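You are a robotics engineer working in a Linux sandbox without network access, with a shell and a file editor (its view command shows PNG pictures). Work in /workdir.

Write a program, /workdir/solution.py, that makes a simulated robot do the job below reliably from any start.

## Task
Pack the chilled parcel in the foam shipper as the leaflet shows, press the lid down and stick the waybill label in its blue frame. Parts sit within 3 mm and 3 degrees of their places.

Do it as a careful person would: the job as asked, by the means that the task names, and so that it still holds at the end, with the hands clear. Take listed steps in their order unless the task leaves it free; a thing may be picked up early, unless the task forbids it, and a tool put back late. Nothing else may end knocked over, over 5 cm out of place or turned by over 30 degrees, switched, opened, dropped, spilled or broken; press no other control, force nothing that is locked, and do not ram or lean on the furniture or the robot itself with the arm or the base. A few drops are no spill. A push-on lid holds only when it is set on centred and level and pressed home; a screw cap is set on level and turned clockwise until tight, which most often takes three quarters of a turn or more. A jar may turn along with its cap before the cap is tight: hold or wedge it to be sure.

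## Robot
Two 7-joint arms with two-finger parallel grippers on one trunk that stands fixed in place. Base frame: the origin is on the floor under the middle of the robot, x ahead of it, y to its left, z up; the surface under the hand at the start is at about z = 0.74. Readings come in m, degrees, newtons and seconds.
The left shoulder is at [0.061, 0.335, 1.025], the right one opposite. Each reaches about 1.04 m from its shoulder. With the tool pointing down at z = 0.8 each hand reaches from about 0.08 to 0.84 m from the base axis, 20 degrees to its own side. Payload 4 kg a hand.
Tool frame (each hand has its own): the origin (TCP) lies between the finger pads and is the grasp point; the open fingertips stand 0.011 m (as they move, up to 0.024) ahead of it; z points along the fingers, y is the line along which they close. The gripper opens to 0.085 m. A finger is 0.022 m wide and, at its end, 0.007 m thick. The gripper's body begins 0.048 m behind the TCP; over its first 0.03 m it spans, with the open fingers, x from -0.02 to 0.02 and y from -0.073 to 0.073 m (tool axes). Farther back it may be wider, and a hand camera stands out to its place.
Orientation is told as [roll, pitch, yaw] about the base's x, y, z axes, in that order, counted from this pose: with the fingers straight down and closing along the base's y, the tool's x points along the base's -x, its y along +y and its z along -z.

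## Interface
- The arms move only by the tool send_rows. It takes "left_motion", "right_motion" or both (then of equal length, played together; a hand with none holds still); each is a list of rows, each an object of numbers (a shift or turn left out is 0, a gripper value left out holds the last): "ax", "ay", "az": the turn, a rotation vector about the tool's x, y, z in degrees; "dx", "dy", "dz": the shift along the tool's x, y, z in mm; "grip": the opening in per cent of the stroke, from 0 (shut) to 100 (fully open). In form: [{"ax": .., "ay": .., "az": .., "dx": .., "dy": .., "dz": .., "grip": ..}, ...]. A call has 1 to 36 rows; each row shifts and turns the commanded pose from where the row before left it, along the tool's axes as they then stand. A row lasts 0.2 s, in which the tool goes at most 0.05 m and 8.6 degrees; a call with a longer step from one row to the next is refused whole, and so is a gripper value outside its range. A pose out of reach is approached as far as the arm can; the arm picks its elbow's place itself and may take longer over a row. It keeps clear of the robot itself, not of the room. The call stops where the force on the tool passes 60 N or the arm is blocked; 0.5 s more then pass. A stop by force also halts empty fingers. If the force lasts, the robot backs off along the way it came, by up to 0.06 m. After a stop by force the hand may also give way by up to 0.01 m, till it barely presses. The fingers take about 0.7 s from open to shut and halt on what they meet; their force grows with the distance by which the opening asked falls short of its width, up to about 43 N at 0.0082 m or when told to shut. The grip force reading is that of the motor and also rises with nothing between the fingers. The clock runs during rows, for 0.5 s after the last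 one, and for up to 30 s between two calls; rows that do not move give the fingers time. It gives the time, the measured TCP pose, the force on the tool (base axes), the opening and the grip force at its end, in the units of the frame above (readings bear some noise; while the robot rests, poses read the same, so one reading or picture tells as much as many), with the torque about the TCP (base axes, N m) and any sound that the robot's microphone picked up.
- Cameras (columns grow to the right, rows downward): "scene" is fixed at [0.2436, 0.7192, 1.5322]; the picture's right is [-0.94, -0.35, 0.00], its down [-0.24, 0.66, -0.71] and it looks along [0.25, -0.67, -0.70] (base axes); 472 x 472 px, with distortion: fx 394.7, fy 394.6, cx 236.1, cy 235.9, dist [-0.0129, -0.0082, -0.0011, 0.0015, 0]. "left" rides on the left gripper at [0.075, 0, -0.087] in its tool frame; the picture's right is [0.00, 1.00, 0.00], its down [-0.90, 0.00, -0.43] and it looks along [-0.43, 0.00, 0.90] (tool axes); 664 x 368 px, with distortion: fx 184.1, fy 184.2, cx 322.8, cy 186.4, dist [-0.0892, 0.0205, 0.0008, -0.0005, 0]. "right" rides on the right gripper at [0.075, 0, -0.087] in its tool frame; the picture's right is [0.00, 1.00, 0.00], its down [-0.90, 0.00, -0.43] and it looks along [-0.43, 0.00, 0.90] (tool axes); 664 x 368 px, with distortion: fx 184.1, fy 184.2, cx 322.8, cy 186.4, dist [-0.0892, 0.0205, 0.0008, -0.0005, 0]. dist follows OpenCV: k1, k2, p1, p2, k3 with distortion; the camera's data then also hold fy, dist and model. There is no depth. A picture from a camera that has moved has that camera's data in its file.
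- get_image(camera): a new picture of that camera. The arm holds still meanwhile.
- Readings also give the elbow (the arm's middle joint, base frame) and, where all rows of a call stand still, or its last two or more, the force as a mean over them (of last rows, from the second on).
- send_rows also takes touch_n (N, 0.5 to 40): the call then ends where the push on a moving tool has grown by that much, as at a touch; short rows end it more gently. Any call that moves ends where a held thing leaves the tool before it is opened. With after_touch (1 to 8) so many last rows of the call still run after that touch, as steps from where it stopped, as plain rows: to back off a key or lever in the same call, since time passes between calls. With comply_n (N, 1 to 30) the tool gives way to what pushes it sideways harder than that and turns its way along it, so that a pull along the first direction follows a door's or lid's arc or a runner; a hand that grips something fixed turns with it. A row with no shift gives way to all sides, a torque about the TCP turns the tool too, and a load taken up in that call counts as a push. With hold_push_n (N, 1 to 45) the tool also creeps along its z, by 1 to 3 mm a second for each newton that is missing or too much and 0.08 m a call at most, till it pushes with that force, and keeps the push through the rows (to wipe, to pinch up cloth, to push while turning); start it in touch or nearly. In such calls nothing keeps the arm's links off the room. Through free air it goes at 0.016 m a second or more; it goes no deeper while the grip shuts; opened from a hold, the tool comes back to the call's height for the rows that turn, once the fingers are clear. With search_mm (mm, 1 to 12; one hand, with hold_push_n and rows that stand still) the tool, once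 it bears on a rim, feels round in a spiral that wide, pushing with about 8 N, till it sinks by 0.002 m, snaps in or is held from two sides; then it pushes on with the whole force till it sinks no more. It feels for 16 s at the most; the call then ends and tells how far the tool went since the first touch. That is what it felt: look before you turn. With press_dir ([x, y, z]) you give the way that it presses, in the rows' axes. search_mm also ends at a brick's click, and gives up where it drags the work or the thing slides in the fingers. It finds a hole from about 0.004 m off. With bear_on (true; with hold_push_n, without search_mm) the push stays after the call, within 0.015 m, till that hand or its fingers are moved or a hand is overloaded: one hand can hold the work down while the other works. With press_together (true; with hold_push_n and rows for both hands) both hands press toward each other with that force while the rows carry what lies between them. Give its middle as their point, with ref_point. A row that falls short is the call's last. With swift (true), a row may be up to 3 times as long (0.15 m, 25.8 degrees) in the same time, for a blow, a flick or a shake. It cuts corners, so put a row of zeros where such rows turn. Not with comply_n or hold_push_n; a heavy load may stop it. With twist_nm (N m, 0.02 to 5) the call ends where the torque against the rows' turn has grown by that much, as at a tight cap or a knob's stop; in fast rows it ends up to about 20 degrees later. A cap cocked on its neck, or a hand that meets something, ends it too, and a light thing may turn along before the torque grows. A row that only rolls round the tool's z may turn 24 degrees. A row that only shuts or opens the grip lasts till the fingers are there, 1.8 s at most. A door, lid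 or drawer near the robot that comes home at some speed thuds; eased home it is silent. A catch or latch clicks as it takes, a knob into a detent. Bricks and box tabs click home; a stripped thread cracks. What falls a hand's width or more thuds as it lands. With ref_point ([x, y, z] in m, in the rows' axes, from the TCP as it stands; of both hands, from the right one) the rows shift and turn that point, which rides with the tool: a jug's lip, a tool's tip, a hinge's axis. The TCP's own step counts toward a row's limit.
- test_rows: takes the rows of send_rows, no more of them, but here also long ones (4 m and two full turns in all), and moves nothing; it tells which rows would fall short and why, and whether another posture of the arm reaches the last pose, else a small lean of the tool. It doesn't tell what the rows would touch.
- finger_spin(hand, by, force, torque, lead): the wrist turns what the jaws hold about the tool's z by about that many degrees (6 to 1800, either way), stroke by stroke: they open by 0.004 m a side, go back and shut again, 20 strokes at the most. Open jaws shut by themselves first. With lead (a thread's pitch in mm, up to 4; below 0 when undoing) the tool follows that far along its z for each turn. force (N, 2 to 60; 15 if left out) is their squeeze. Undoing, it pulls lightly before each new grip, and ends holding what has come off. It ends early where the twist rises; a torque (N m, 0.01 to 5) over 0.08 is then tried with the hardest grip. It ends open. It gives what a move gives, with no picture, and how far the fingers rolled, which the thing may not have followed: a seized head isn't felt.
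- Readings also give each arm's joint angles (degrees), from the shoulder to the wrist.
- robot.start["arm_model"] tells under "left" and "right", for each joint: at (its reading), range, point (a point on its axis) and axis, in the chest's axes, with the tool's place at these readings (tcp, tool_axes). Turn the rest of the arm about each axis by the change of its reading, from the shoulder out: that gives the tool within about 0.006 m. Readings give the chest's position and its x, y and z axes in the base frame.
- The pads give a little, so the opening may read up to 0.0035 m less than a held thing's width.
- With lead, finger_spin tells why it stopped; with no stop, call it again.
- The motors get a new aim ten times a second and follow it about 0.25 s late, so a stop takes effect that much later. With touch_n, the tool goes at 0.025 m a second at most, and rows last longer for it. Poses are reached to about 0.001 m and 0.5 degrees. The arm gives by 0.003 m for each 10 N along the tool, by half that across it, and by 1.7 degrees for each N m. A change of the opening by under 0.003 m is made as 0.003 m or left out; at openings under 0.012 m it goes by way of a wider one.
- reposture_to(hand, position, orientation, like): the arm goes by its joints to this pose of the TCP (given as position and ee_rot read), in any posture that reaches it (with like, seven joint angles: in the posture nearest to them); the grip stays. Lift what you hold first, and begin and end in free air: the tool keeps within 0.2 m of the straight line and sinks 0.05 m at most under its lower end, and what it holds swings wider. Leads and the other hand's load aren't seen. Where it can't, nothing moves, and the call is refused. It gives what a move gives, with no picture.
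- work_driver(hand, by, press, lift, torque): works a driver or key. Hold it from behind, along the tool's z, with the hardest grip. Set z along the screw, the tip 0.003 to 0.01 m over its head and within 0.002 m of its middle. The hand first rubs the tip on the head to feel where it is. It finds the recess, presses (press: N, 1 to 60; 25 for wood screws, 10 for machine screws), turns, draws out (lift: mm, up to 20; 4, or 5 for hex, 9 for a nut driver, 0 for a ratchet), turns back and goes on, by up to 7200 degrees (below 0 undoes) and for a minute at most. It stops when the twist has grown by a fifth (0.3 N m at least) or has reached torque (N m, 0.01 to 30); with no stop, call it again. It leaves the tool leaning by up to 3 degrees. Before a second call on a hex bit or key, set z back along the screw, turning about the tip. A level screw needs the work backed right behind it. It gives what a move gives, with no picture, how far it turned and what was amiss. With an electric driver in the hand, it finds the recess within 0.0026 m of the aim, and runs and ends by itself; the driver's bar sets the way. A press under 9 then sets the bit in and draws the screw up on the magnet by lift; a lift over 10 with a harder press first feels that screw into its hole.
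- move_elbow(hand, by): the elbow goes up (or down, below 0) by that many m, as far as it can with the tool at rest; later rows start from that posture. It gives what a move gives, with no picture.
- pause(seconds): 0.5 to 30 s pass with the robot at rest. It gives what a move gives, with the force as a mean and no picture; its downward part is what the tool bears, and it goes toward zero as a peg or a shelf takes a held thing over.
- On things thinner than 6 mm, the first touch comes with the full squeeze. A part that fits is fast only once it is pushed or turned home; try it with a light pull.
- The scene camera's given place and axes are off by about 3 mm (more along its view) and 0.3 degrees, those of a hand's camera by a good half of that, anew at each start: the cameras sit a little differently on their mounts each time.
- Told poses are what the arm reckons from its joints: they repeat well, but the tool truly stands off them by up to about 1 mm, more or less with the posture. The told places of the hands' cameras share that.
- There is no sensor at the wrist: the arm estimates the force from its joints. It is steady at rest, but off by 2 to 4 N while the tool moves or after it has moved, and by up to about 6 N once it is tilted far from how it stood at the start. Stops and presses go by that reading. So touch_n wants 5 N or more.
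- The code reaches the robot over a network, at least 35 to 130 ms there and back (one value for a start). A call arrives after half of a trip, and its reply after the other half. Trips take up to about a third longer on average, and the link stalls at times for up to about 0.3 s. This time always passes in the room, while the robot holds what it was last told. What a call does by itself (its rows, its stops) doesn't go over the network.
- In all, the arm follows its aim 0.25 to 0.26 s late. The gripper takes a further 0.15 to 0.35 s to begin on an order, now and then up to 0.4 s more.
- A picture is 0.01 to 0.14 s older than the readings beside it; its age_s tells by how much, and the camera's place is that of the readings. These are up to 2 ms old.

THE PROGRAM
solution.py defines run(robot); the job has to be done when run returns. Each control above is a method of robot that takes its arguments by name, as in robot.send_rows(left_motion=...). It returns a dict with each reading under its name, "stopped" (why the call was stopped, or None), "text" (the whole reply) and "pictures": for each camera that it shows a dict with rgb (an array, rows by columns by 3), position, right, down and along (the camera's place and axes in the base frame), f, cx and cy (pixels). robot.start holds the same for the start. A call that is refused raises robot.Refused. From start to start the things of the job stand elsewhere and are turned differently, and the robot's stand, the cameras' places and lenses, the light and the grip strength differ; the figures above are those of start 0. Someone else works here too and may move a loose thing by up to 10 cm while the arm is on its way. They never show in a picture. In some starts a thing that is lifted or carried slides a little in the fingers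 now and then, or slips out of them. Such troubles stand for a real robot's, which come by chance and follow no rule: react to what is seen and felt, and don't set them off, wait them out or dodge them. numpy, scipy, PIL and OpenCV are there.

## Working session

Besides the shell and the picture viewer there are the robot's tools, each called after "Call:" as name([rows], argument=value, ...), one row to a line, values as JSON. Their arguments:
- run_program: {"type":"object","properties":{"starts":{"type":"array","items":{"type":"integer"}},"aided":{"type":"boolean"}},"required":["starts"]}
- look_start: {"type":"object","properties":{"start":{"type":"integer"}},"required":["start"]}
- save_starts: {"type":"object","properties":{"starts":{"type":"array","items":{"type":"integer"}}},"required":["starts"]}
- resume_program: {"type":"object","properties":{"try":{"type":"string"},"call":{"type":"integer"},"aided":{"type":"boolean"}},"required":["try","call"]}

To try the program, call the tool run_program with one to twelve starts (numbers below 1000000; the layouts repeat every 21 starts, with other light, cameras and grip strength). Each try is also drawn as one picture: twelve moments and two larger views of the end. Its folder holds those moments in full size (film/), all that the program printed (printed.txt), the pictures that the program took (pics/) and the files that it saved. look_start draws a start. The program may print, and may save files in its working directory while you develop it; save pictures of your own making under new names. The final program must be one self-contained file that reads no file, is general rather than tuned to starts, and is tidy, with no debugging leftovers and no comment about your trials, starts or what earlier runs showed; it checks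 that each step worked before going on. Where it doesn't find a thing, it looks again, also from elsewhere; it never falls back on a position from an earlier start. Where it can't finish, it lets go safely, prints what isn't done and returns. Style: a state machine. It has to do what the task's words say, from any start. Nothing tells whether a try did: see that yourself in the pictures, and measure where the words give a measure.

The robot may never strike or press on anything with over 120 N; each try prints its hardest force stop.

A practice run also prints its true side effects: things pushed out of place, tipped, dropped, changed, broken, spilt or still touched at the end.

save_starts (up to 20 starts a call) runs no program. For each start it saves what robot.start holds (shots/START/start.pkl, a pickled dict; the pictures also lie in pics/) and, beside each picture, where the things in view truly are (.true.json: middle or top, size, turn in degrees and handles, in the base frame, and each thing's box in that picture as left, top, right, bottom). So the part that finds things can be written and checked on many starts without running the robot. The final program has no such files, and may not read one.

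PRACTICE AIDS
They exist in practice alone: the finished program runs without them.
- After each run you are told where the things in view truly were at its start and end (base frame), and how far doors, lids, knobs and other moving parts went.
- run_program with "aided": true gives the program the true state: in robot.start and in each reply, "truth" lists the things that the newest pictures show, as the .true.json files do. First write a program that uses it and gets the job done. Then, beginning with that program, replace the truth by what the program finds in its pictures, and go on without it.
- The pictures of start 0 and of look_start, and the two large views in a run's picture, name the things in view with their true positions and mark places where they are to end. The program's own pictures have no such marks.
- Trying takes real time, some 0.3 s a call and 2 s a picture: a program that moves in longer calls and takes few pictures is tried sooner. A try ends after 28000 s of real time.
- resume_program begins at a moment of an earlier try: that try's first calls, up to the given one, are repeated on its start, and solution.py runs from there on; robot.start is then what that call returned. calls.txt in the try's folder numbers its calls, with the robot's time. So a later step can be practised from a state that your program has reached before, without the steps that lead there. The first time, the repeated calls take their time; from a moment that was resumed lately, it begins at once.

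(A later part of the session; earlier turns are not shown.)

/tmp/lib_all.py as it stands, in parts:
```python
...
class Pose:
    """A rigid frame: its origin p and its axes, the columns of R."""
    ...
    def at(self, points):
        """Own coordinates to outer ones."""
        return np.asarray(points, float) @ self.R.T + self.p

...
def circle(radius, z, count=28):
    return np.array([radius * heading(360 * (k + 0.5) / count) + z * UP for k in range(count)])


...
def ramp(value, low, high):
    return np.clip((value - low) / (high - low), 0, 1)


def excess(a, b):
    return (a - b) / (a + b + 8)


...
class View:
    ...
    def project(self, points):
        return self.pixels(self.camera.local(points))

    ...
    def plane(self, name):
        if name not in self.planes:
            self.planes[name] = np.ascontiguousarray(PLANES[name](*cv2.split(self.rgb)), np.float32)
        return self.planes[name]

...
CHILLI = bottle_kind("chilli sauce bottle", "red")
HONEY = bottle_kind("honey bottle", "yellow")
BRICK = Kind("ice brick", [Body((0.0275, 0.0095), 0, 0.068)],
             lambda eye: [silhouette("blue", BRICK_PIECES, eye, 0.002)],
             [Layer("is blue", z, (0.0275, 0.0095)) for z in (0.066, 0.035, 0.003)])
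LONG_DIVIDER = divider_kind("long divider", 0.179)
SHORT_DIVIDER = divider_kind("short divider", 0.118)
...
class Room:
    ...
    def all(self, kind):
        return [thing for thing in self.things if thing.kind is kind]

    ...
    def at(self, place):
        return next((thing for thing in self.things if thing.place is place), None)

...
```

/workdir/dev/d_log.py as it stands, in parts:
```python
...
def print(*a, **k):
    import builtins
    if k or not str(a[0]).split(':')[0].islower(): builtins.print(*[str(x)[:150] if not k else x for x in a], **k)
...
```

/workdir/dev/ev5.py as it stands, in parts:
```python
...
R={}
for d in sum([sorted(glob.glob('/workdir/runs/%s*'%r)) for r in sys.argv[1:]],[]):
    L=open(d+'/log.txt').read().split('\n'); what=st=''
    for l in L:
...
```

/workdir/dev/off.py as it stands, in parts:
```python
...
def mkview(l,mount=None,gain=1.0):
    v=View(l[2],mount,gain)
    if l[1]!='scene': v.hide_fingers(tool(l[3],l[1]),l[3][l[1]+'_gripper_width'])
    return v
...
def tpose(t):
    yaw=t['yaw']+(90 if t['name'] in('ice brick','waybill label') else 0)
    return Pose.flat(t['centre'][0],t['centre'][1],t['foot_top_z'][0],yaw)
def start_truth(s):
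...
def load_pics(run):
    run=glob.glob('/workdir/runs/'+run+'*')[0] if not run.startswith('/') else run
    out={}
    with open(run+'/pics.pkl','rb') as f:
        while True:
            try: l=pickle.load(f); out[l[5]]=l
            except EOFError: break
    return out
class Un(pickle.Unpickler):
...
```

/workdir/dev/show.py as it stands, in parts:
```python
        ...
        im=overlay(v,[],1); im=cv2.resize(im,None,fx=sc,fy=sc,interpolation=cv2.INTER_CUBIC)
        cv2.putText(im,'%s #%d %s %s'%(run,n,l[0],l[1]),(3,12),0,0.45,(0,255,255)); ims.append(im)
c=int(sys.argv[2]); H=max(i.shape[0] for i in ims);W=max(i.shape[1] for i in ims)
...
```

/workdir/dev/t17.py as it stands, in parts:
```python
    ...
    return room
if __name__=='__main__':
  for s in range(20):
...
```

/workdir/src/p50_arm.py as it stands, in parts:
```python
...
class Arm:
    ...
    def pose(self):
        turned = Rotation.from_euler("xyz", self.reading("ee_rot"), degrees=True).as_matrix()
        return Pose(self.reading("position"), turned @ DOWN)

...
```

Call:
run_program(starts=[0,1,2,4,6,7,8,9,10,11,12,13], aided=true)

```text
start 0: the program ran to its end; ended at 185 s after 159 calls; force stops 0; side effects: none; picture: runs/061_start0/film.png
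truly, at the start (base frame, m): foam shipper middle [0.571, -0.093, 0.771], turned -91.0 degrees; long divider middle [0.763, -0.07, 0.767], turned -90.0 degrees; short divider middle [0.725, -0.07, 0.767], turned -90.0 degrees; short divider middle [0.687, -0.07, 0.767], turned -90.0 degrees; chilli sauce bottle middle [0.387, -0.196, 0.779], turned 24.0 degrees; honey bottle middle [0.439, -0.112, 0.779], turned 86.0 degrees; chilli sauce bottle middle [0.592, -0.333, 0.779], turned -156.0 degrees; chilli sauce bottle middle [0.525, -0.457, 0.779], turned -10.0 degrees; honey bottle middle [0.638, -0.454, 0.779], turned 58.0 degrees; chilli sauce bottle middle [0.37, -0.359, 0.779], turned 145.0 degrees; ice brick middle [0.799, 0.25, 0.774], turned 16.0 degrees; ice brick middle [0.568, 0.326, 0.774], turned -56.0 degrees; ice brick middle [0.422, 0.388, 0.774], turned -174.0 degrees; ice brick middle [0.88, 0.264, 0.774], turned 146.0 degrees; foam lid middle [0.575, 0.169, 0.777], turned -1.0 degrees; waybill label middle [0.731, -0.323, 0.815], turned -104.0 degrees
truly, at the end (base frame, m): foam shipper middle [0.571, -0.093, 0.771], turned -91.0 degrees; long divider middle [0.73, -0.07, 0.766], turned -89.0 degrees; short divider middle [0.722, -0.07, 0.767], turned -90.0 degrees; short divider middle [0.687, -0.09, 0.757], turned -74.0 degrees; chilli sauce bottle middle [0.387, -0.196, 0.779], turned 24.0 degrees; honey bottle middle [0.439, -0.112, 0.779], turned 86.0 degrees; chilli sauce bottle middle [0.6, -0.318, 0.779], turned -157.0 degrees; chilli sauce bottle middle [0.525, -0.457, 0.779], turned -10.0 degrees; honey bottle middle [0.617, -0.377, 0.779], turned 111.0 degrees; chilli sauce bottle middle [0.37, -0.359, 0.779], turned 145.0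 degrees; ice brick middle [0.799, 0.25, 0.774], turned 16.0 degrees; ice brick middle [0.549, 0.285, 0.749], turned -87.0 degrees; ice brick middle [0.449, 0.325, 0.774], turned -160.0 degrees; ice brick middle [0.88, 0.264, 0.774], turned 146.0 degrees; foam lid middle [0.575, 0.148, 0.777], turned 3.0 degrees; waybill label middle [0.731, -0.323, 0.815], turned -104.0 degrees

start 1: the program ran to its end; ended at 182 s after 156 calls; force stops 0; side effects: cold ice2 is still touched; picture: runs/061_start1/film.png
truly, at the start (base frame, m): foam shipper middle [0.441, -0.019, 0.771], turned 179.0 degrees; long divider middle [0.763, 0.03, 0.767], turned -90.0 degrees; short divider middle [0.725, 0.03, 0.767], turned -90.0 degrees; short divider middle [0.687, 0.03, 0.767], turned -90.0 degrees; chilli sauce bottle middle [0.439, -0.174, 0.779], turned -140.0 degrees; honey bottle middle [0.658, -0.117, 0.779], turned -2.0 degrees; chilli sauce bottle middle [0.584, -0.163, 0.779], turned -13.0 degrees; chilli sauce bottle middle [0.767, -0.371, 0.779], turned -164.0 degrees; honey bottle middle [0.44, -0.34, 0.779], turned -113.0 degrees; chilli sauce bottle middle [0.528, -0.249, 0.779], turned -150.0 degrees; ice brick middle [0.665, 0.395, 0.774], turned -122.0 degrees; ice brick middle [0.877, 0.392, 0.774], turned -53.0 degrees; ice brick middle [0.593, 0.279, 0.774], turned -31.0 degrees; ice brick middle [0.49, 0.157, 0.774], turned -156.0 degrees; foam lid middle [0.399, 0.346, 0.777], turned 25.0 degrees; waybill label middle [0.716, -0.232, 0.815], turned -94.0 degrees
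truly, at the end (base frame, m): foam shipper middle [0.436, -0.018, 0.771], turned 179.0 degrees; long divider middle [0.752, 0.03, 0.755], turned -90.0 degrees; short divider middle [0.725, 0.03, 0.767], turned -90.0 degrees; short divider middle [0.668, 0.013, 0.772], turned -64.0 degrees; chilli sauce bottle middle [0.439, -0.174, 0.779], turned -140.0 degrees; honey bottle middle [0.638, 0.002, 0.766], turned -165.0 degrees; chilli sauce bottle middle [0.584, -0.163, 0.779], turned -13.0 degrees; chilli sauce bottle middle [0.733, -0.38, 0.779], turned -163.0 degrees; honey bottle middle [0.44, -0.34, 0.779], turned -113.0 degrees; chilli sauce bottle middle [0.528, -0.249, 0.779], turned -150.0 degrees; ice brick middle [0.665, 0.395, 0.774], turned -122.0 degrees; ice brick middle [0.877, 0.392, 0.774], turned -53.0 degrees; ice brick middle [0.152, 0.093, 0.749], turned -44.0 degrees; ice brick middle [0.522, 0.166, 0.749], turned -154.0 degrees; foam lid middle [0.399, 0.346, 0.777], turned 25.0 degrees; waybill label middle [0.716, -0.232, 0.815], turned -94.0 degrees

start 2: the program ran to its end; ended at 190 s after 157 calls; force stops 0; side effects: none; picture: runs/061_start2/film.png
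truly, at the start (base frame, m): foam shipper middle [0.561, 0.026, 0.771], turned -87.0 degrees; long divider middle [0.763, 0.03, 0.767], turned -90.0 degrees; short divider middle [0.725, 0.03, 0.767], turned -90.0 degrees; short divider middle [0.687, 0.03, 0.767], turned -90.0 degrees; chilli sauce bottle middle [0.422, 0.01, 0.779], turned -167.0 degrees; honey bottle middle [0.737, -0.107, 0.779], turned 84.0 degrees; chilli sauce bottle middle [0.339, -0.149, 0.779], turned -109.0 degrees; chilli sauce bottle middle [0.596, -0.3, 0.779], turned 48.0 degrees; honey bottle middle [0.382, -0.304, 0.779], turned 31.0 degrees; chilli sauce bottle middle [0.56, -0.178, 0.779], turned 51.0 degrees; ice brick middle [0.282, 0.392, 0.774], turned 115.0 degrees; ice brick middle [0.372, 0.167, 0.774], turned -54.0 degrees; ice brick middle [0.621, 0.412, 0.774], turned -106.0 degrees; ice brick middle [0.832, 0.371, 0.774], turned 43.0 degrees; foam lid middle [0.639, 0.281, 0.777], turned 0.0 degrees; waybill label middle [0.739, -0.231, 0.815], turned -89.0 degrees
truly, at the end (base frame, m): foam shipper middle [0.561, 0.026, 0.771], turned -87.0 degrees; short divider middle [0.725, 0.03, 0.767], turned -90.0 degrees; short divider middle [0.66, 0.028, 0.758], turned -87.0 degrees; chilli sauce bottle middle [0.422, 0.01, 0.779], turned -167.0 degrees; honey bottle middle [0.59, 0.018, 0.794], turned 84.0 degrees; chilli sauce bottle middle [0.339, -0.149, 0.779], turned -109.0 degrees; chilli sauce bottle middle [0.596, -0.3, 0.779], turned 48.0 degrees; honey bottle middle [0.382, -0.304, 0.779], turned 31.0 degrees; chilli sauce bottle middle [0.571, -0.149, 0.766], turned 3.0 degrees; ice brick middle [0.493, 0.27, 0.749], turned -73.0 degrees; ice brick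 middle [0.505, 0.146, 0.837], turned -73.0 degrees; ice brick middle [0.621, 0.412, 0.774], turned -106.0 degrees; ice brick middle [0.832, 0.371, 0.774], turned 43.0 degrees; foam lid middle [0.658, 0.284, 0.777], turned 1.0 degrees; waybill label middle [0.739, -0.231, 0.815], turned -89.0 degrees; platen roller middle [0.494, -0.52, 0.755], turned -90.0 degrees

start 4: the program ran to its end; ended at 166 s after 142 calls; force stops 0; side effects: none; picture: runs/061_start4/film.png
truly, at the start (base frame, m): foam shipper middle [0.556, 0.033, 0.771], turned -90.0 degrees; long divider middle [0.763, 0.03, 0.767], turned -90.0 degrees; short divider middle [0.725, 0.03, 0.767], turned -90.0 degrees; short divider middle [0.687, 0.03, 0.767], turned -90.0 degrees; chilli sauce bottle middle [0.476, -0.171, 0.779], turned 139.0 degrees; honey bottle middle [0.595, -0.167, 0.779], turned -62.0 degrees; chilli sauce bottle middle [0.764, -0.368, 0.779], turned 107.0 degrees; chilli sauce bottle middle [0.347, -0.011, 0.779], turned 45.0 degrees; honey bottle middle [0.388, -0.228, 0.779], turned 58.0 degrees; chilli sauce bottle middle [0.668, -0.373, 0.779], turned 86.0 degrees; ice brick middle [0.417, 0.197, 0.774], turned 110.0 degrees; ice brick middle [0.564, 0.443, 0.774], turned -126.0 degrees; ice brick middle [0.451, 0.461, 0.774], turned 116.0 degrees; ice brick middle [0.699, 0.431, 0.774], turned 29.0 degrees; foam lid middle [0.633, 0.271, 0.777], turned -1.0 degrees; waybill label middle [0.737, -0.218, 0.815], turned -88.0 degrees
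truly, at the end (base frame, m): foam shipper middle [0.556, 0.033, 0.771], turned -90.0 degrees; long divider middle [0.745, 0.029, 0.762], turned -90.0 degrees; short divider middle [0.722, 0.03, 0.767], turned -90.0 degrees; short divider middle [0.655, 0.02, 0.761], turned -77.0 degrees; chilli sauce bottle middle [0.484, -0.138, 0.779], turned 141.0 degrees; honey bottle middle [0.574, -0.231, 0.779], turned -54.0 degrees; chilli sauce bottle middle [0.764, -0.368, 0.779], turned 107.0 degrees; chilli sauce bottle middle [0.347, -0.011, 0.779], turned 45.0 degrees; honey bottle middle [0.388, -0.228, 0.779], turned 58.0 degrees; chilli sauce bottle middle [0.668, -0.373, 0.779], turned 86.0 degrees; ice brick middle [0.417, 0.197, 0.774], turned 110.0 degrees; ice brick middle [0.629, 0.279, 0.823], turned -112.0 degrees; ice brick middle [0.491, 0.289, 0.774], turned 179.0 degrees; ice brick middle [0.699, 0.431, 0.774], turned 29.0 degrees; foam lid middle [0.638, 0.27, 0.777], turned -1.0 degrees; waybill label middle [0.737, -0.218, 0.815], turned -88.0 degrees

start 6: the program ran to its end; ended at 170 s after 141 calls; force stops 0; side effects: none; picture: runs/061_start6/film.png
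truly, at the start (base frame, m): foam shipper middle [0.619, -0.153, 0.771], turned -87.0 degrees; long divider middle [0.813, -0.12, 0.767], turned -90.0 degrees; short divider middle [0.775, -0.12, 0.767], turned -90.0 degrees; short divider middle [0.737, -0.12, 0.767], turned -90.0 degrees; chilli sauce bottle middle [0.399, -0.287, 0.779], turned 169.0 degrees; honey bottle middle [0.464, -0.171, 0.779], turned -19.0 degrees; chilli sauce bottle middle [0.658, -0.412, 0.779], turned 99.0 degrees; chilli sauce bottle middle [0.543, -0.43, 0.779], turned -73.0 degrees; honey bottle middle [0.828, -0.491, 0.779], turned -152.0 degrees; chilli sauce bottle middle [0.361, -0.428, 0.779], turned -17.0 degrees; ice brick middle [0.866, 0.241, 0.774], turned -117.0 degrees; ice brick middle [0.67, 0.291, 0.774], turned -37.0 degrees; ice brick middle [0.743, 0.261, 0.774], turned -73.0 degrees; ice brick middle [0.472, 0.239, 0.774], turned 10.0 degrees; foam lid middle [0.675, 0.131, 0.777], turned 0.0 degrees; waybill label middle [0.777, -0.366, 0.815], turned -84.0 degrees
truly, at the end (base frame, m): foam shipper middle [0.63, -0.152, 0.771], turned -87.0 degrees; long divider middle [0.813, -0.12, 0.767], turned -90.0 degrees; short divider middle [0.752, -0.137, 0.761], turned -90.0 degrees; short divider middle [0.734, -0.119, 0.767], turned -90.0 degrees; chilli sauce bottle middle [0.399, -0.287, 0.779], turned 169.0 degrees; honey bottle middle [0.512, -0.159, 0.766], turned -84.0 degrees; chilli sauce bottle middle [0.658, -0.412, 0.779], turned 99.0 degrees; chilli sauce bottle middle [0.607, -0.358, 0.779], turned -75.0 degrees; honey bottle middle [0.828, -0.491, 0.779], turned -152.0 degrees; chilli sauce bottle middle [0.361, -0.428, 0.779], turned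 -17.0 degrees; ice brick middle [0.838, 0.226, 0.749], turned 41.0 degrees; ice brick middle [0.67, 0.291, 0.774], turned -37.0 degrees; ice brick middle [0.743, 0.261, 0.774], turned -73.0 degrees; ice brick middle [0.436, 0.205, 0.749], turned -13.0 degrees; foam lid middle [0.671, 0.13, 0.777], turned 0.0 degrees; waybill label middle [0.777, -0.366, 0.815], turned -84.0 degrees

start 7: the program ran to its end; ended at 189 s after 153 calls; force stops 0; side effects: none; picture: runs/061_start7/film.png
truly, at the start (base frame, m): foam shipper middle [0.536, -0.128, 0.771], turned -89.0 degrees; long divider middle [0.763, -0.12, 0.767], turned -90.0 degrees; short divider middle [0.725, -0.12, 0.767], turned -90.0 degrees; short divider middle [0.687, -0.12, 0.767], turned -90.0 degrees; chilli sauce bottle middle [0.388, 0.008, 0.779], turned 46.0 degrees; honey bottle middle [0.343, -0.44, 0.779], turned -149.0 degrees; chilli sauce bottle middle [0.482, -0.319, 0.779], turned -102.0 degrees; chilli sauce bottle middle [0.647, -0.418, 0.779], turned -79.0 degrees; honey bottle middle [0.367, -0.267, 0.779], turned 52.0 degrees; chilli sauce bottle middle [0.542, -0.509, 0.779], turned -150.0 degrees; ice brick middle [0.797, 0.209, 0.774], turned -171.0 degrees; ice brick middle [0.439, 0.265, 0.774], turned -72.0 degrees; ice brick middle [0.735, 0.259, 0.774], turned -137.0 degrees; ice brick middle [0.58, 0.32, 0.774], turned 55.0 degrees; foam lid middle [0.606, 0.12, 0.777], turned 5.0 degrees; waybill label middle [0.781, -0.389, 0.815], turned -88.0 degrees
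truly, at the end (base frame, m): foam shipper middle [0.536, -0.124, 0.771], turned -88.0 degrees; long divider middle [0.763, -0.12, 0.767], turned -90.0 degrees; short divider middle [0.707, -0.12, 0.757], turned -90.0 degrees; short divider middle [0.649, -0.131, 0.762], turned -110.0 degrees; chilli sauce bottle middle [0.388, 0.008, 0.779], turned 46.0 degrees; honey bottle middle [0.341, -0.426, 0.779], turned -152.0 degrees; chilli sauce bottle middle [0.482, -0.319, 0.779], turned -102.0 degrees; chilli sauce bottle middle [0.647, -0.418, 0.779], turned -79.0 degrees; honey bottle middle [0.367, -0.267, 0.779], turned 52.0 degrees; chilli sauce bottle middle [0.561, -0.288, 0.779], turned -122.0 degrees; ice brick middle [0.78, 0.185, 0.749], turned 170.0 degrees; ice brick middle [0.429, 0.258, 0.774], turned -65.0 degrees; ice brick middle [0.762, 0.289, 0.749], turned 48.0 degrees; ice brick middle [0.58, 0.32, 0.774], turned 55.0 degrees; foam lid middle [0.604, 0.116, 0.777], turned 4.0 degrees; waybill label middle [0.781, -0.389, 0.815], turned -88.0 degrees

start 8: the program ran to its end; ended at 178 s after 144 calls; force stops 0; side effects: none; picture: runs/061_start8/film.png
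truly, at the start (base frame, m): foam shipper middle [0.396, -0.175, 0.771], turned -155.0 degrees; long divider middle [0.763, -0.17, 0.767], turned -90.0 degrees; short divider middle [0.725, -0.17, 0.767], turned -90.0 degrees; short divider middle [0.687, -0.17, 0.767], turned -90.0 degrees; chilli sauce bottle middle [0.652, -0.31, 0.779], turned 106.0 degrees; honey bottle middle [0.629, -0.234, 0.779], turned 3.0 degrees; chilli sauce bottle middle [0.623, -0.573, 0.779], turned 5.0 degrees; chilli sauce bottle middle [0.275, -0.512, 0.779], turned -51.0 degrees; honey bottle middle [0.479, -0.366, 0.779], turned 171.0 degrees; chilli sauce bottle middle [0.558, -0.474, 0.779], turned -10.0 degrees; ice brick middle [0.526, 0.278, 0.774], turned 143.0 degrees; ice brick middle [0.311, 0.149, 0.774], turned 74.0 degrees; ice brick middle [0.706, 0.259, 0.774], turned -171.0 degrees; ice brick middle [0.582, 0.198, 0.774], turned -81.0 degrees; foam lid middle [0.608, 0.068, 0.777], turned -4.0 degrees; waybill label middle [0.705, -0.433, 0.815], turned -122.0 degrees
truly, at the end (base frame, m): foam shipper middle [0.388, -0.162, 0.771], turned -157.0 degrees; long divider middle [0.763, -0.17, 0.767], turned -90.0 degrees; short divider middle [0.727, -0.17, 0.767], turned -90.0 degrees; short divider middle [0.697, -0.17, 0.757], turned -85.0 degrees; chilli sauce bottle middle [0.652, -0.31, 0.779], turned 106.0 degrees; honey bottle middle [0.629, -0.234, 0.779], turned 3.0 degrees; chilli sauce bottle middle [0.357, -0.154, 0.781], turned -150.0 degrees; chilli sauce bottle middle [0.275, -0.512, 0.779], turned -51.0 degrees; honey bottle middle [0.432, -0.276, 0.766], turned -150.0 degrees; chilli sauce bottle middle [0.523, -0.546, 0.779], turned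 -11.0 degrees; ice brick middle [0.297, -0.011, 0.749], turned 58.0 degrees; ice brick middle [0.311, 0.149, 0.774], turned 74.0 degrees; ice brick middle [0.706, 0.259, 0.774], turned -171.0 degrees; ice brick middle [0.625, 0.25, 0.749], turned -6.0 degrees; foam lid middle [0.608, 0.068, 0.777], turned -4.0 degrees; waybill label middle [0.705, -0.433, 0.815], turned -122.0 degrees

start 9: the program ran to its end; ended at 188 s after 159 calls; force stops 0; side effects: none; picture: runs/061_start9/film.png
truly, at the start (base frame, m): foam shipper middle [0.397, -0.002, 0.771], turned 4.0 degrees; long divider middle [0.763, -0.02, 0.767], turned -90.0 degrees; short divider middle [0.725, -0.02, 0.767], turned -90.0 degrees; short divider middle [0.687, -0.02, 0.767], turned -90.0 degrees; chilli sauce bottle middle [0.34, -0.158, 0.779], turned 86.0 degrees; honey bottle middle [0.607, -0.15, 0.779], turned -146.0 degrees; chilli sauce bottle middle [0.609, -0.4, 0.779], turned -125.0 degrees; chilli sauce bottle middle [0.46, -0.381, 0.779], turned -177.0 degrees; honey bottle middle [0.512, -0.234, 0.779], turned 153.0 degrees; chilli sauce bottle middle [0.459, -0.143, 0.779], turned -68.0 degrees; ice brick middle [0.385, 0.226, 0.774], turned 61.0 degrees; ice brick middle [0.713, 0.382, 0.774], turned -1.0 degrees; ice brick middle [0.646, 0.362, 0.774], turned -121.0 degrees; ice brick middle [0.848, 0.337, 0.774], turned -26.0 degrees; foam lid middle [0.603, 0.227, 0.777], turned -8.0 degrees; waybill label middle [0.731, -0.292, 0.815], turned -89.0 degrees
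truly, at the end (base frame, m): foam shipper middle [0.397, -0.002, 0.771], turned 4.0 degrees; long divider middle [0.76, -0.02, 0.767], turned -90.0 degrees; short divider middle [0.725, -0.02, 0.767], turned -90.0 degrees; short divider middle [0.566, -0.017, 0.741], turned -90.0 degrees; chilli sauce bottle middle [0.339, -0.184, 0.779], turned 93.0 degrees; honey bottle middle [0.635, -0.179, 0.779], turned -140.0 degrees; chilli sauce bottle middle [0.609, -0.4, 0.779], turned -125.0 degrees; chilli sauce bottle middle [0.46, -0.381, 0.779], turned -177.0 degrees; honey bottle middle [0.512, -0.234, 0.779], turned 153.0 degrees; chilli sauce bottle middle [0.459, -0.143, 0.779], turned -68.0 degrees; ice brick middle [0.385, 0.226, 0.774], turned 61.0 degrees; ice brick middle [0.713, 0.382, 0.774], turned -1.0 degrees; ice brick middle [0.642, 0.368, 0.774], turned -114.0 degrees; ice brick middle [0.633, 0.109, 0.749], turned -107.0 degrees; foam lid middle [0.603, 0.227, 0.777], turned -8.0 degrees; waybill label middle [0.731, -0.292, 0.815], turned -89.0 degrees

start 10: the program ran to its end; ended at 188 s after 157 calls; force stops 0; side effects: none; picture: runs/061_start10/film.png
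truly, at the start (base frame, m): foam shipper middle [0.421, -0.077, 0.771], turned 6.0 degrees; long divider middle [0.763, -0.07, 0.767], turned -90.0 degrees; short divider middle [0.725, -0.07, 0.767], turned -90.0 degrees; short divider middle [0.687, -0.07, 0.767], turned -90.0 degrees; chilli sauce bottle middle [0.604, -0.313, 0.779], turned 128.0 degrees; honey bottle middle [0.357, -0.409, 0.779], turned 121.0 degrees; chilli sauce bottle middle [0.427, -0.305, 0.779], turned 159.0 degrees; chilli sauce bottle middle [0.733, -0.433, 0.779], turned 6.0 degrees; honey bottle middle [0.553, -0.476, 0.779], turned -26.0 degrees; chilli sauce bottle middle [0.623, -0.088, 0.779], turned 74.0 degrees; ice brick middle [0.731, 0.309, 0.774], turned -114.0 degrees; ice brick middle [0.405, 0.085, 0.774], turned -119.0 degrees; ice brick middle [0.884, 0.271, 0.774], turned -55.0 degrees; ice brick middle [0.542, 0.303, 0.774], turned -142.0 degrees; foam lid middle [0.622, 0.157, 0.777], turned 4.0 degrees; waybill label middle [0.74, -0.308, 0.815], turned -92.0 degrees
truly, at the end (base frame, m): foam shipper middle [0.421, -0.077, 0.771], turned 6.0 degrees; long divider middle [0.745, -0.066, 0.763], turned -90.0 degrees; short divider middle [0.722, -0.07, 0.767], turned -90.0 degrees; short divider middle [0.687, -0.071, 0.767], turned -90.0 degrees; chilli sauce bottle middle [0.604, -0.313, 0.779], turned 128.0 degrees; honey bottle middle [0.357, -0.409, 0.779], turned 121.0 degrees; chilli sauce bottle middle [0.442, -0.29, 0.779], turned 169.0 degrees; chilli sauce bottle middle [0.733, -0.433, 0.779], turned 6.0 degrees; honey bottle middle [0.535, -0.435, 0.779], turned 5.0 degrees; chilli sauce bottle middle [0.623, -0.088, 0.779], turned 74.0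 degrees; ice brick middle [0.73, 0.308, 0.774], turned -115.0 degrees; ice brick middle [0.397, 0.074, 0.774], turned -114.0 degrees; ice brick middle [0.884, 0.271, 0.774], turned -55.0 degrees; ice brick middle [0.542, 0.303, 0.774], turned -142.0 degrees; foam lid middle [0.622, 0.157, 0.777], turned 4.0 degrees; waybill label middle [0.74, -0.308, 0.815], turned -92.0 degrees

start 11: the program ran to its end; ended at 147 s after 124 calls; force stops 0; side effects: none; picture: runs/061_start11/film.png
truly, at the start (base frame, m): foam shipper middle [0.581, -0.056, 0.771], turned -87.0 degrees; long divider middle [0.763, -0.07, 0.767], turned -90.0 degrees; short divider middle [0.725, -0.07, 0.767], turned -90.0 degrees; short divider middle [0.687, -0.07, 0.767], turned -90.0 degrees; chilli sauce bottle middle [0.449, -0.336, 0.779], turned 9.0 degrees; honey bottle middle [0.386, -0.065, 0.779], turned 14.0 degrees; chilli sauce bottle middle [0.618, -0.266, 0.779], turned -134.0 degrees; chilli sauce bottle middle [0.558, -0.406, 0.779], turned 14.0 degrees; honey bottle middle [0.471, -0.467, 0.779], turned 118.0 degrees; chilli sauce bottle middle [0.371, -0.156, 0.779], turned 121.0 degrees; ice brick middle [0.428, 0.215, 0.774], turned 25.0 degrees; ice brick middle [0.703, 0.355, 0.774], turned 165.0 degrees; ice brick middle [0.454, 0.335, 0.774], turned 35.0 degrees; ice brick middle [0.589, 0.305, 0.774], turned -77.0 degrees; foam lid middle [0.636, 0.184, 0.777], turned -1.0 degrees; waybill label middle [0.768, -0.368, 0.815], turned -66.0 degrees
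truly, at the end (base frame, m): foam shipper middle [0.581, -0.056, 0.771], turned -87.0 degrees; long divider middle [0.693, -0.063, 0.766], turned -90.0 degrees; short divider middle [0.725, -0.07, 0.767], turned -90.0 degrees; short divider middle [0.684, -0.07, 0.767], turned -90.0 degrees; chilli sauce bottle middle [0.449, -0.336, 0.779], turned 9.0 degrees; honey bottle middle [0.445, -0.084, 0.779], turned 2.0 degrees; chilli sauce bottle middle [0.618, -0.266, 0.779], turned -134.0 degrees; chilli sauce bottle middle [0.558, -0.406, 0.779], turned 14.0 degrees; honey bottle middle [0.471, -0.467, 0.779], turned 118.0 degrees; chilli sauce bottle middle [0.458, -0.171, 0.779], turned 118.0 degrees; ice brick middle [0.491, 0.127, 0.767], turned 3.0 degrees; ice brick middle [0.703, 0.355, 0.774], turned 165.0 degrees; ice brick middle [0.426, 0.26, 0.749], turned 109.0 degrees; ice brick middle [0.589, 0.305, 0.774], turned -77.0 degrees; foam lid middle [0.642, 0.183, 0.777], turned -1.0 degrees; waybill label middle [0.768, -0.368, 0.815], turned -66.0 degrees

start 12: the program ran to its end; ended at 24 s after 20 calls; force stops 0; side effects: none; picture: runs/061_start12/film.png
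truly, at the start (base frame, m): foam shipper middle [0.504, 0.023, 0.771], turned -13.0 degrees; long divider middle [0.763, 0.03, 0.767], turned -90.0 degrees; short divider middle [0.725, 0.03, 0.767], turned -90.0 degrees; short divider middle [0.687, 0.03, 0.767], turned -90.0 degrees; chilli sauce bottle middle [0.487, -0.173, 0.779], turned 53.0 degrees; honey bottle middle [0.639, -0.15, 0.779], turned -58.0 degrees; chilli sauce bottle middle [0.615, -0.244, 0.779], turned -16.0 degrees; chilli sauce bottle middle [0.56, -0.375, 0.779], turned -68.0 degrees; honey bottle middle [0.361, -0.192, 0.779], turned -28.0 degrees; chilli sauce bottle middle [0.53, -0.288, 0.779], turned 61.0 degrees; ice brick middle [0.444, 0.28, 0.774], turned -101.0 degrees; ice brick middle [0.617, 0.421, 0.774], turned 168.0 degrees; ice brick middle [0.318, 0.375, 0.774], turned 149.0 degrees; ice brick middle [0.472, 0.212, 0.774], turned 53.0 degrees; foam lid middle [0.791, 0.478, 0.777], turned 81.0 degrees; waybill label middle [0.785, -0.251, 0.815], turned -105.0 degrees
truly, at the end (base frame, m): foam shipper middle [0.474, 0.076, 0.771], turned -11.0 degrees; long divider middle [0.763, 0.03, 0.767], turned -90.0 degrees; short divider middle [0.725, 0.03, 0.767], turned -90.0 degrees; short divider middle [0.687, 0.03, 0.767], turned -90.0 degrees; chilli sauce bottle middle [0.487, -0.173, 0.779], turned 53.0 degrees; honey bottle middle [0.639, -0.15, 0.779], turned -58.0 degrees; chilli sauce bottle middle [0.615, -0.244, 0.779], turned -16.0 degrees; chilli sauce bottle middle [0.56, -0.375, 0.779], turned -68.0 degrees; honey bottle middle [0.361, -0.192, 0.779], turned -28.0 degrees; chilli sauce bottle middle [0.53, -0.288, 0.779], turned 61.0 degrees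; ice brick middle [0.444, 0.28, 0.774], turned -101.0 degrees; ice brick middle [0.617, 0.421, 0.774], turned 168.0 degrees; ice brick middle [0.318, 0.375, 0.774], turned 149.0 degrees; ice brick middle [0.472, 0.212, 0.774], turned 53.0 degrees; foam lid middle [0.791, 0.478, 0.777], turned 81.0 degrees; waybill label middle [0.785, -0.251, 0.815], turned -105.0 degrees
Traceback (most recent call last):
  File "solution.py", line 2034, in run
    if HOOK: HOOK(job, spy)
             ~~~~^^^^^^^^^^
  File "solution.py

start 13: the program ran to its end; ended at 190 s after 162 calls; force stops 0; side effects: none; picture: runs/061_start13/film.png
truly, at the start (base frame, m): foam shipper middle [0.579, -0.067, 0.771], turned 85.0 degrees; long divider middle [0.763, -0.07, 0.767], turned -90.0 degrees; short divider middle [0.725, -0.07, 0.767], turned -90.0 degrees; short divider middle [0.687, -0.07, 0.767], turned -90.0 degrees; chilli sauce bottle middle [0.427, -0.178, 0.779], turned 118.0 degrees; honey bottle middle [0.295, -0.296, 0.779], turned 106.0 degrees; chilli sauce bottle middle [0.524, -0.349, 0.779], turned 13.0 degrees; chilli sauce bottle middle [0.603, -0.366, 0.779], turned 15.0 degrees; honey bottle middle [0.375, -0.505, 0.779], turned -151.0 degrees; chilli sauce bottle middle [0.619, -0.274, 0.779], turned -178.0 degrees; ice brick middle [0.759, 0.307, 0.774], turned -58.0 degrees; ice brick middle [0.87, 0.249, 0.774], turned 100.0 degrees; ice brick middle [0.683, 0.326, 0.774], turned -80.0 degrees; ice brick middle [0.596, 0.335, 0.774], turned -22.0 degrees; foam lid middle [0.573, 0.196, 0.777], turned 1.0 degrees; waybill label middle [0.723, -0.392, 0.815], turned -91.0 degrees
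truly, at the end (base frame, m): foam shipper middle [0.58, -0.066, 0.771], turned 85.0 degrees; long divider middle [0.735, -0.072, 0.764], turned -90.0 degrees; short divider middle [0.722, -0.07, 0.767], turned -90.0 degrees; chilli sauce bottle middle [0.427, -0.178, 0.779], turned 118.0 degrees; honey bottle middle [0.295, -0.296, 0.779], turned 106.0 degrees; chilli sauce bottle middle [0.524, -0.349, 0.779], turned 13.0 degrees; chilli sauce bottle middle [0.603, -0.366, 0.779], turned 15.0 degrees; honey bottle middle [0.395, -0.489, 0.779], turned -150.0 degrees; chilli sauce bottle middle [0.55, -0.25, 0.766], turned 57.0 degrees; ice brick middle [0.743, 0.339, 0.749], turned -67.0 degrees; ice brick middle [0.87, 0.249, 0.774], turned 100.0 degrees; ice brick middle [0.683, 0.326, 0.774], turned -80.0 degrees; ice brick middle [0.613, -0.025, 0.764], turned 52.0 degrees; foam lid middle [0.573, 0.196, 0.777], turned 1.0 degrees; waybill label middle [0.723, -0.392, 0.815], turned -91.0 degrees; print head middle [0.555, -0.6, 0.765], turned -90.0 degrees
```

```bash
cd /workdir/dev && cat > fd.py <<'E'
# fallen data set
from off import *
import re
NM={'long divider':LONG_DIVIDER,'short divider':SHORT_DIVIDER,'chilli sauce bottle':CHILLI,'honey bottle':HONEY,'ice brick':BRICK}
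def cases(pat='061'):
    out=[]
    for d in sorted(glob.glob('/workdir/runs/%s*'%pat),key=lambda d:int(d.split('start')[1])):
        log=open(d+'/log.txt').read(); P=load_pics(d); earlier=[]
        for f,m in zip(sorted(glob.glob(d+'/snap/*_data.pkl')),re.finditer(r'DATA (.*) (\[.*\])',log)):
            n=int(os.path.basename(f)[:4]); S=Un(open(f,'rb')).load(); name=m.group(1); kind=NM[name]
            ns=[k for k in sorted(P) if k>n and P[k][0]=='data '+name][:3]
            if len(ns)<3 or ns[-1]-n>20: continue
            T={}
            for k in ns:
                for t in P[k][4]:
                    if t['name']==name: T[tuple(np.round(t['centre'],2))]=t
            known=[t.pose.at([0,0,kind.height/2]) for t in S['room'].all(kind)]+[np.array(t['centre']) for t in earlier if t['name']==name]
            cand=[t for t in T.values() if all(np.linalg.norm(t['centre']-k)>0.012 for k in known)]
            spot=np.array(eval(m.group(2))); t=min(cand,key=lambda t:np.linalg.norm(t['centre']-spot),default=None)
            arm=[a for a in S['arms'] if a.hand==P[ns[0]][1]][0]
            out.append(dict(run=os.path.basename(d),n=n,kind=name,spot=spot,true=t,pics=[P[k] for k in ns],snap=f,mount=(arm.mount.p,arm.mount.R),gain=arm.gain,earlier=list(earlier)))
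            if t: earlier.append(t)
    return out
def load():
    C=pickle.load(open('/tmp/fallen.pkl','rb'))
    for c in C:
        c['views']=[mkview(l,Pose(*c['mount']),c['gain']) for l in c['pics']]; c['K']=NM[c['kind']]
    return C
def room_of(c): return Un(open(c['snap'],'rb')).load()['room']
def crops(c,centre,items=(),W=110,sc=2,plane=None):
    ims=[]
    for v in c['views']:
        u=v.project(np.array(centre)); src=np.clip(v.rgb,0,255).astype(np.uint8)[...,::-1].copy()
        if plane is not None: src=cv2.cvtColor((255*np.clip(plane(v),0,1)).astype(np.uint8),cv2.COLOR_GRAY2BGR)
        u=np.clip(np.round(u),[0,0],[663,367]); im=cv2.resize(cv2.getRectSubPix(src,(W+1,W+1),tuple(map(float,u))),None,fx=sc,fy=sc,interpolation=cv2.INTER_CUBIC)
        for pts,col in items:
            for q in v.project(pts(v) if callable(pts) else pts): cv2.circle(im,tuple(int(x) for x in (q-u+W/2+0.5)*sc),1,col,-1)
        ims.append(im)
    im=np.hstack(ims); cv2.putText(im,'%s #%d %s'%(c['run'][4:],c['n'],c['true'] and c['true']['tilt']),(3,12),0,0.45,(0,255,255)); return im
def sheet(ims,name,cols=3):
    while len(ims)%cols: ims.append(np.zeros_like(ims[0]))
    cv2.imwrite('/workdir/v/%s.png'%name,np.vstack([np.hstack(ims[i:i+cols]) for i in range(0,len(ims),cols)]))
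if __name__=='__main__':
    C=cases(); pickle.dump(C,open('/tmp/fallen.pkl','wb'))
    C=load()
    for i,c in enumerate(C): t=c['true']; print(i,c['run'][4:],c['n'],c['kind'][:5],t and (np.round((t['centre']-c['spot'])[:2]*1000).tolist(),t['tilt'],t['foot_top_z']))
    sheet([crops(c,c['true']['centre'] if c['true'] else c['spot'],W=160,sc=1.3) for c in C if 'div' in c['kind']],'a')
E
python3 fd.py
```

```text
0 start0 52 long  ([85.0, 16.0], 20, [0.745, 0.787])
1 start0 72 ice b ([-21.0, 94.0], 90, [0.74, 0.759])
2 start0 92 honey ([-7.0, -58.0], 0, [0.74, 0.818])
3 start0 110 chill ([3.0, -76.0], 0, [0.74, 0.818])
4 start0 128 short ([24.0, 14.0], 90, [0.756, 0.759])
5 start0 150 ice b ([-23.0, 39.0], 0, [0.74, 0.808])
6 start1 49 long  ([74.0, 10.0], 114, [0.745, 0.766])
7 start1 70 ice b ([-303.0, -16.0], 90, [0.74, 0.759])
8 start1 90 honey ([72.0, 96.0], 90, [0.731, 0.801])
9 start1 108 chill ([39.0, -67.0], 0, [0.74, 0.818])
10 start1 128 short ([99.0, 27.0], 42, [0.745, 0.8])
11 start1 147 ice b ([9.0, 93.0], 90, [0.74, 0.759])
12 start2 50 long  ([52.0, -3.0], 31, [0.74, 0.779])
13 start2 69 ice b ([70.0, 90.0], 90, [0.74, 0.759])
14 start2 89 honey ([3.0, -9.0], 0, [0.755, 0.833])
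15 start2 107 chill ([-16.0, -81.0], 90, [0.729, 0.803])
16 start2 130 short ([11.0, -16.0], 40, [0.74, 0.776])
17 start2 148 ice b ([-79.0, 10.0], 0, [0.803, 0.871])
18 start4 51 long  ([69.0, -5.0], 73, [0.754, 0.77])
19 start4 70 ice b ([-23.0, 75.0], 0, [0.74, 0.808])
20 start4 94 chill ([-46.0, -39.0], 0, [0.74, 0.818])
21 start4 114 short ([21.0, -21.0], 17, [0.74, 0.783])
22 start4 133 ice b ([50.0, 53.0], 90, [0.796, 0.851])
23 start6 52 short ([27.0, 37.0], 0, [0.745, 0.789])
24 start6 71 ice b ([-64.0, 45.0], 90, [0.74, 0.759])
25 start6 89 honey ([-62.0, 1.0], 90, [0.738, 0.794])
26 start6 112 short ([14.0, 19.0], 48, [0.745, 0.777])
27 start6 132 ice b ([62.0, 90.0], 90, [0.74, 0.759])
28 start7 51 short ([2.0, -19.0], 0, [0.74, 0.784])
29 start7 69 ice b ([-29.0, 78.0], 0, [0.74, 0.808])
30 start7 88 honey ([-26.0, -21.0], 0, [0.74, 0.818])
31 start7 106 chill ([-1.0, -60.0], 0, [0.74, 0.818])
32 start7 124 short ([0.0, 31.0], 90, [0.756, 0.759])
33 start7 144 ice b ([50.0, 33.0], 90, [0.74, 0.759])
34 start8 51 short ([92.0, -24.0], 90, [0.756, 0.759])
35 start8 71 ice b ([-56.0, 131.0], 90, [0.74, 0.759])
36 start8 91 honey ([-28.0, 46.0], 90, [0.731, 0.801])
37 start8 110 chill ([3.0, 76.0], 90, [0.749, 0.813])
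38 start8 135 ice b ([57.0, 124.0], 90, [0.74, 0.759])
39 start9 52 long  ([33.0, 1.0], 10, [0.745, 0.789])
40 start9 72 ice b ([25.0, 38.0], 0, [0.74, 0.808])
41 start9 93 honey ([74.0, -56.0], 0, [0.74, 0.818])
42 start9 112 chill ([-1.0, -42.0], 0, [0.74, 0.818])
43 start9 130 short ([61.0, 24.0], 90, [0.74, 0.743])
44 start9 150 ice b ([74.0, 68.0], 90, [0.74, 0.759])
45 start10 51 long  ([73.0, 6.0], 74, [0.754, 0.771])
46 start10 69 ice b ([8.0, 27.0], 0, [0.74, 0.808])
47 start10 88 honey ([-2.0, -6.0], 0, [0.74, 0.818])
48 start10 106 chill ([37.0, -49.0], 0, [0.74, 0.818])
49 start10 127 short ([43.0, -30.0], 0, [0.745, 0.789])
50 start10 148 ice b ([40.0, 81.0], 0, [0.74, 0.808])
51 start11 51 long  ([68.0, -1.0], 25, [0.745, 0.786])
52 start11 70 ice b ([13.0, 13.0], 90, [0.74, 0.795])
53 start11 88 honey ([-26.0, -22.0], 0, [0.74, 0.818])
54 start11 115 ice b ([-85.0, 31.0], 90, [0.74, 0.759])
55 start13 52 long  ([68.0, -1.0], 34, [0.745, 0.783])
56 start13 72 ice b ([16.0, 114.0], 90, [0.74, 0.759])
57 start13 93 honey ([-1.0, -24.0], 0, [0.74, 0.818])
58 start13 112 chill ([-62.0, -47.0], 90, [0.732, 0.8])
59 start13 130 short ([12.0, 15.0], 17, [0.74, 0.783])
60 start13 153 ice b ([-6.0, -61.0], 90, [0.755, 0.774])
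```

View /workdir/v/a.png

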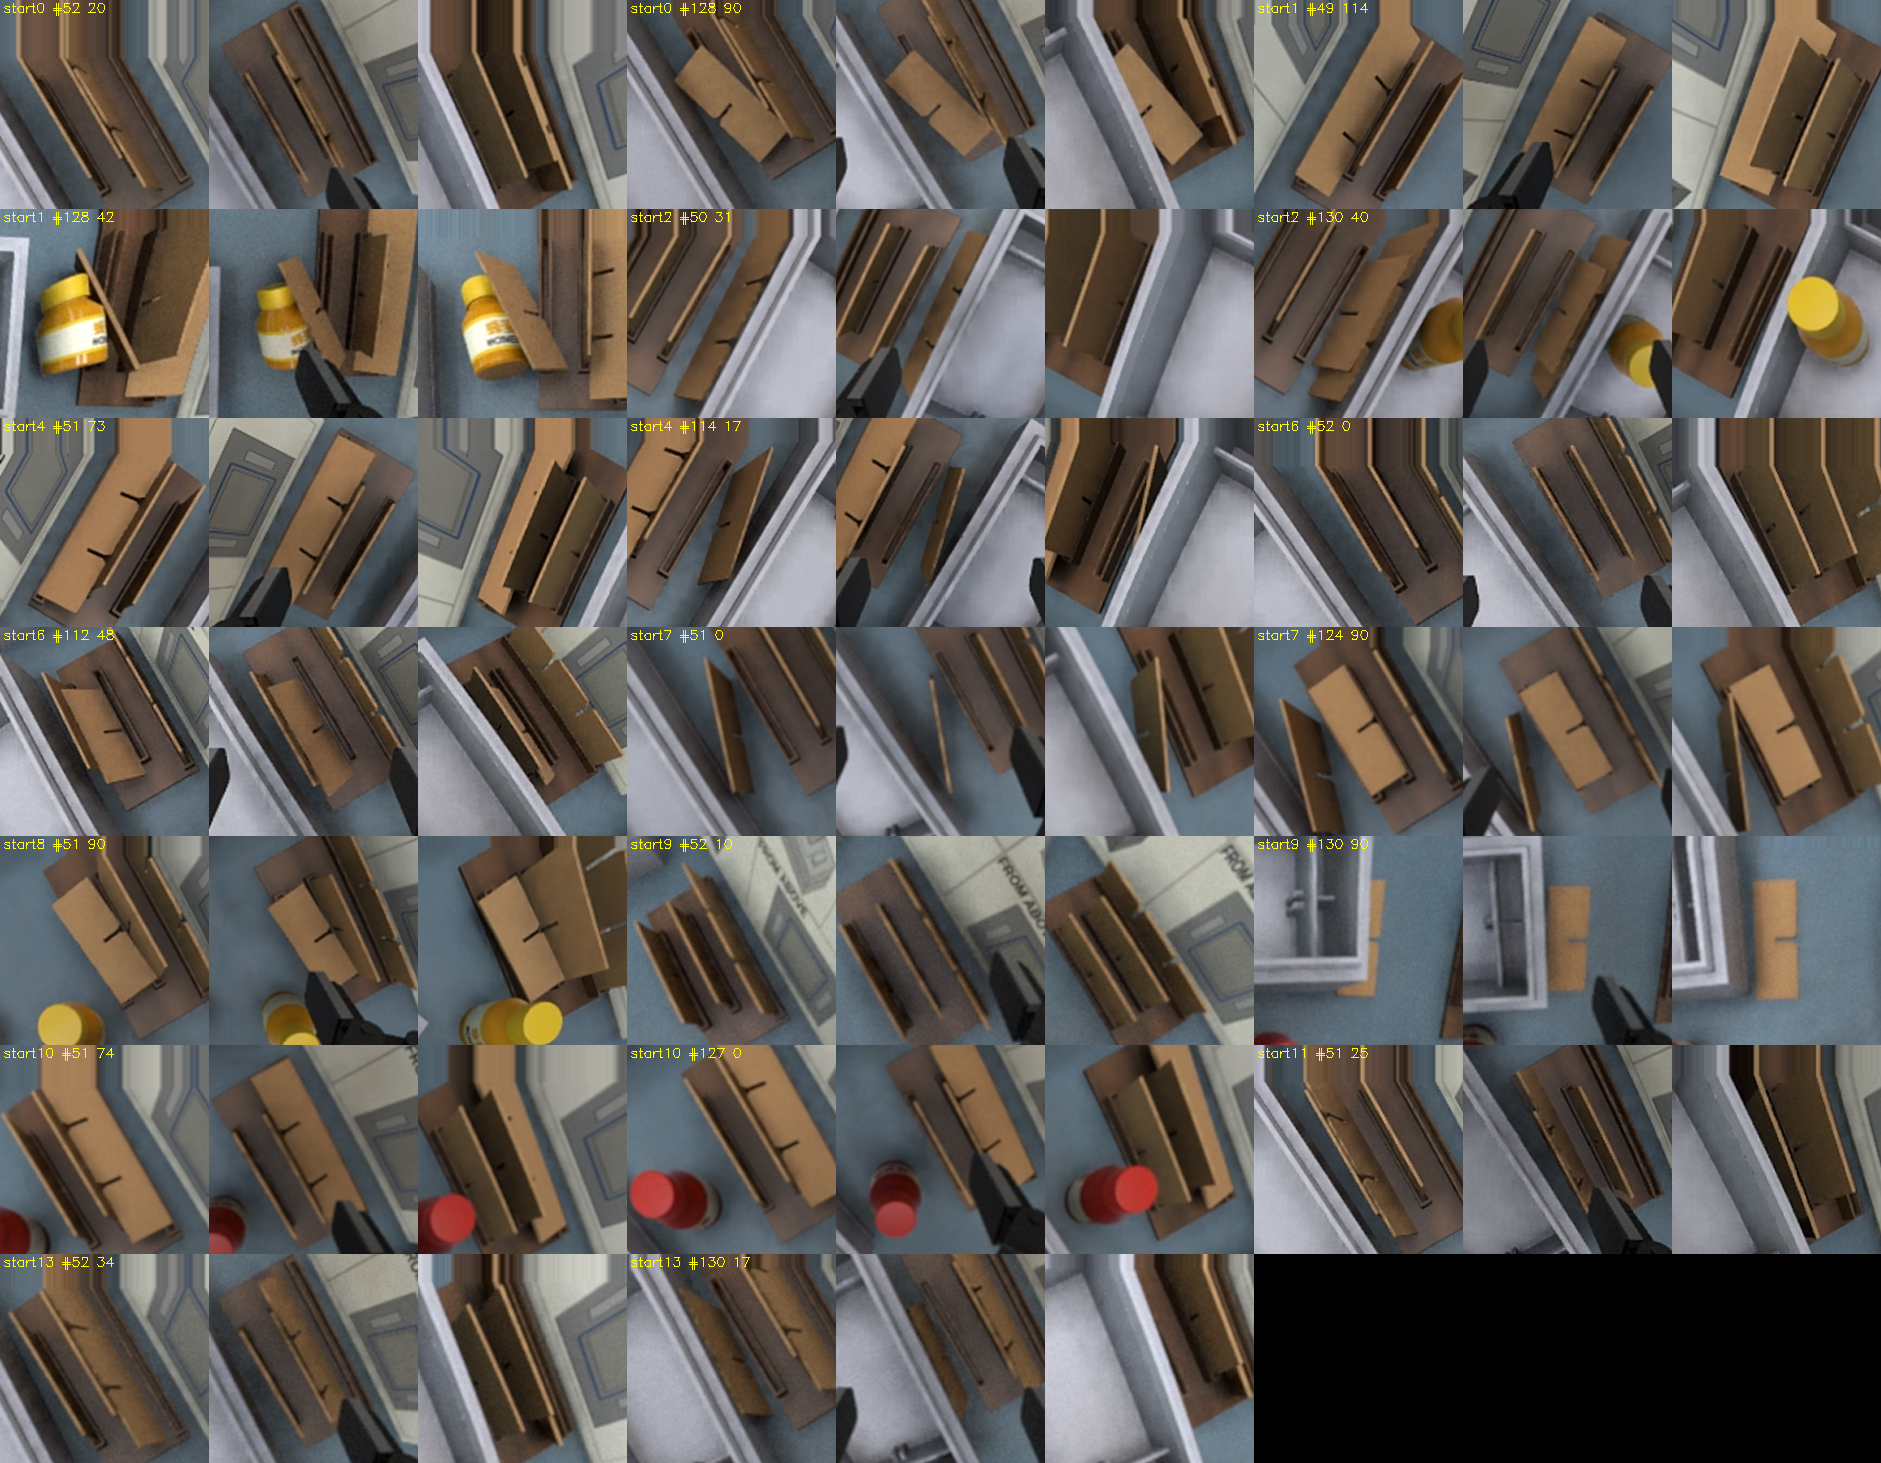

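```bash
cd /workdir/dev && cat > t27.py <<'E'
from fd import *
C=load()
def card(v):
    r,g,b=cv2.split(cv2.GaussianBlur(v.rgb,(0,0),0.6))
    return ramp(excess(g,b),0.0,0.4)*(excess(r,g)>0.04)
D=[c for c in C if 'div' in c['kind']][::2]
sheet([crops(c,c['true']['centre'],W=160,sc=1.3,plane=card) for c in D],'a')
sheet([crops(c,c['true']['centre'],W=90,sc=1.7) for c in C if 'div' not in c['kind'] and c['true']['tilt']>5],'b',4)
E
python3 t27.py
```

```text
(no output)
```

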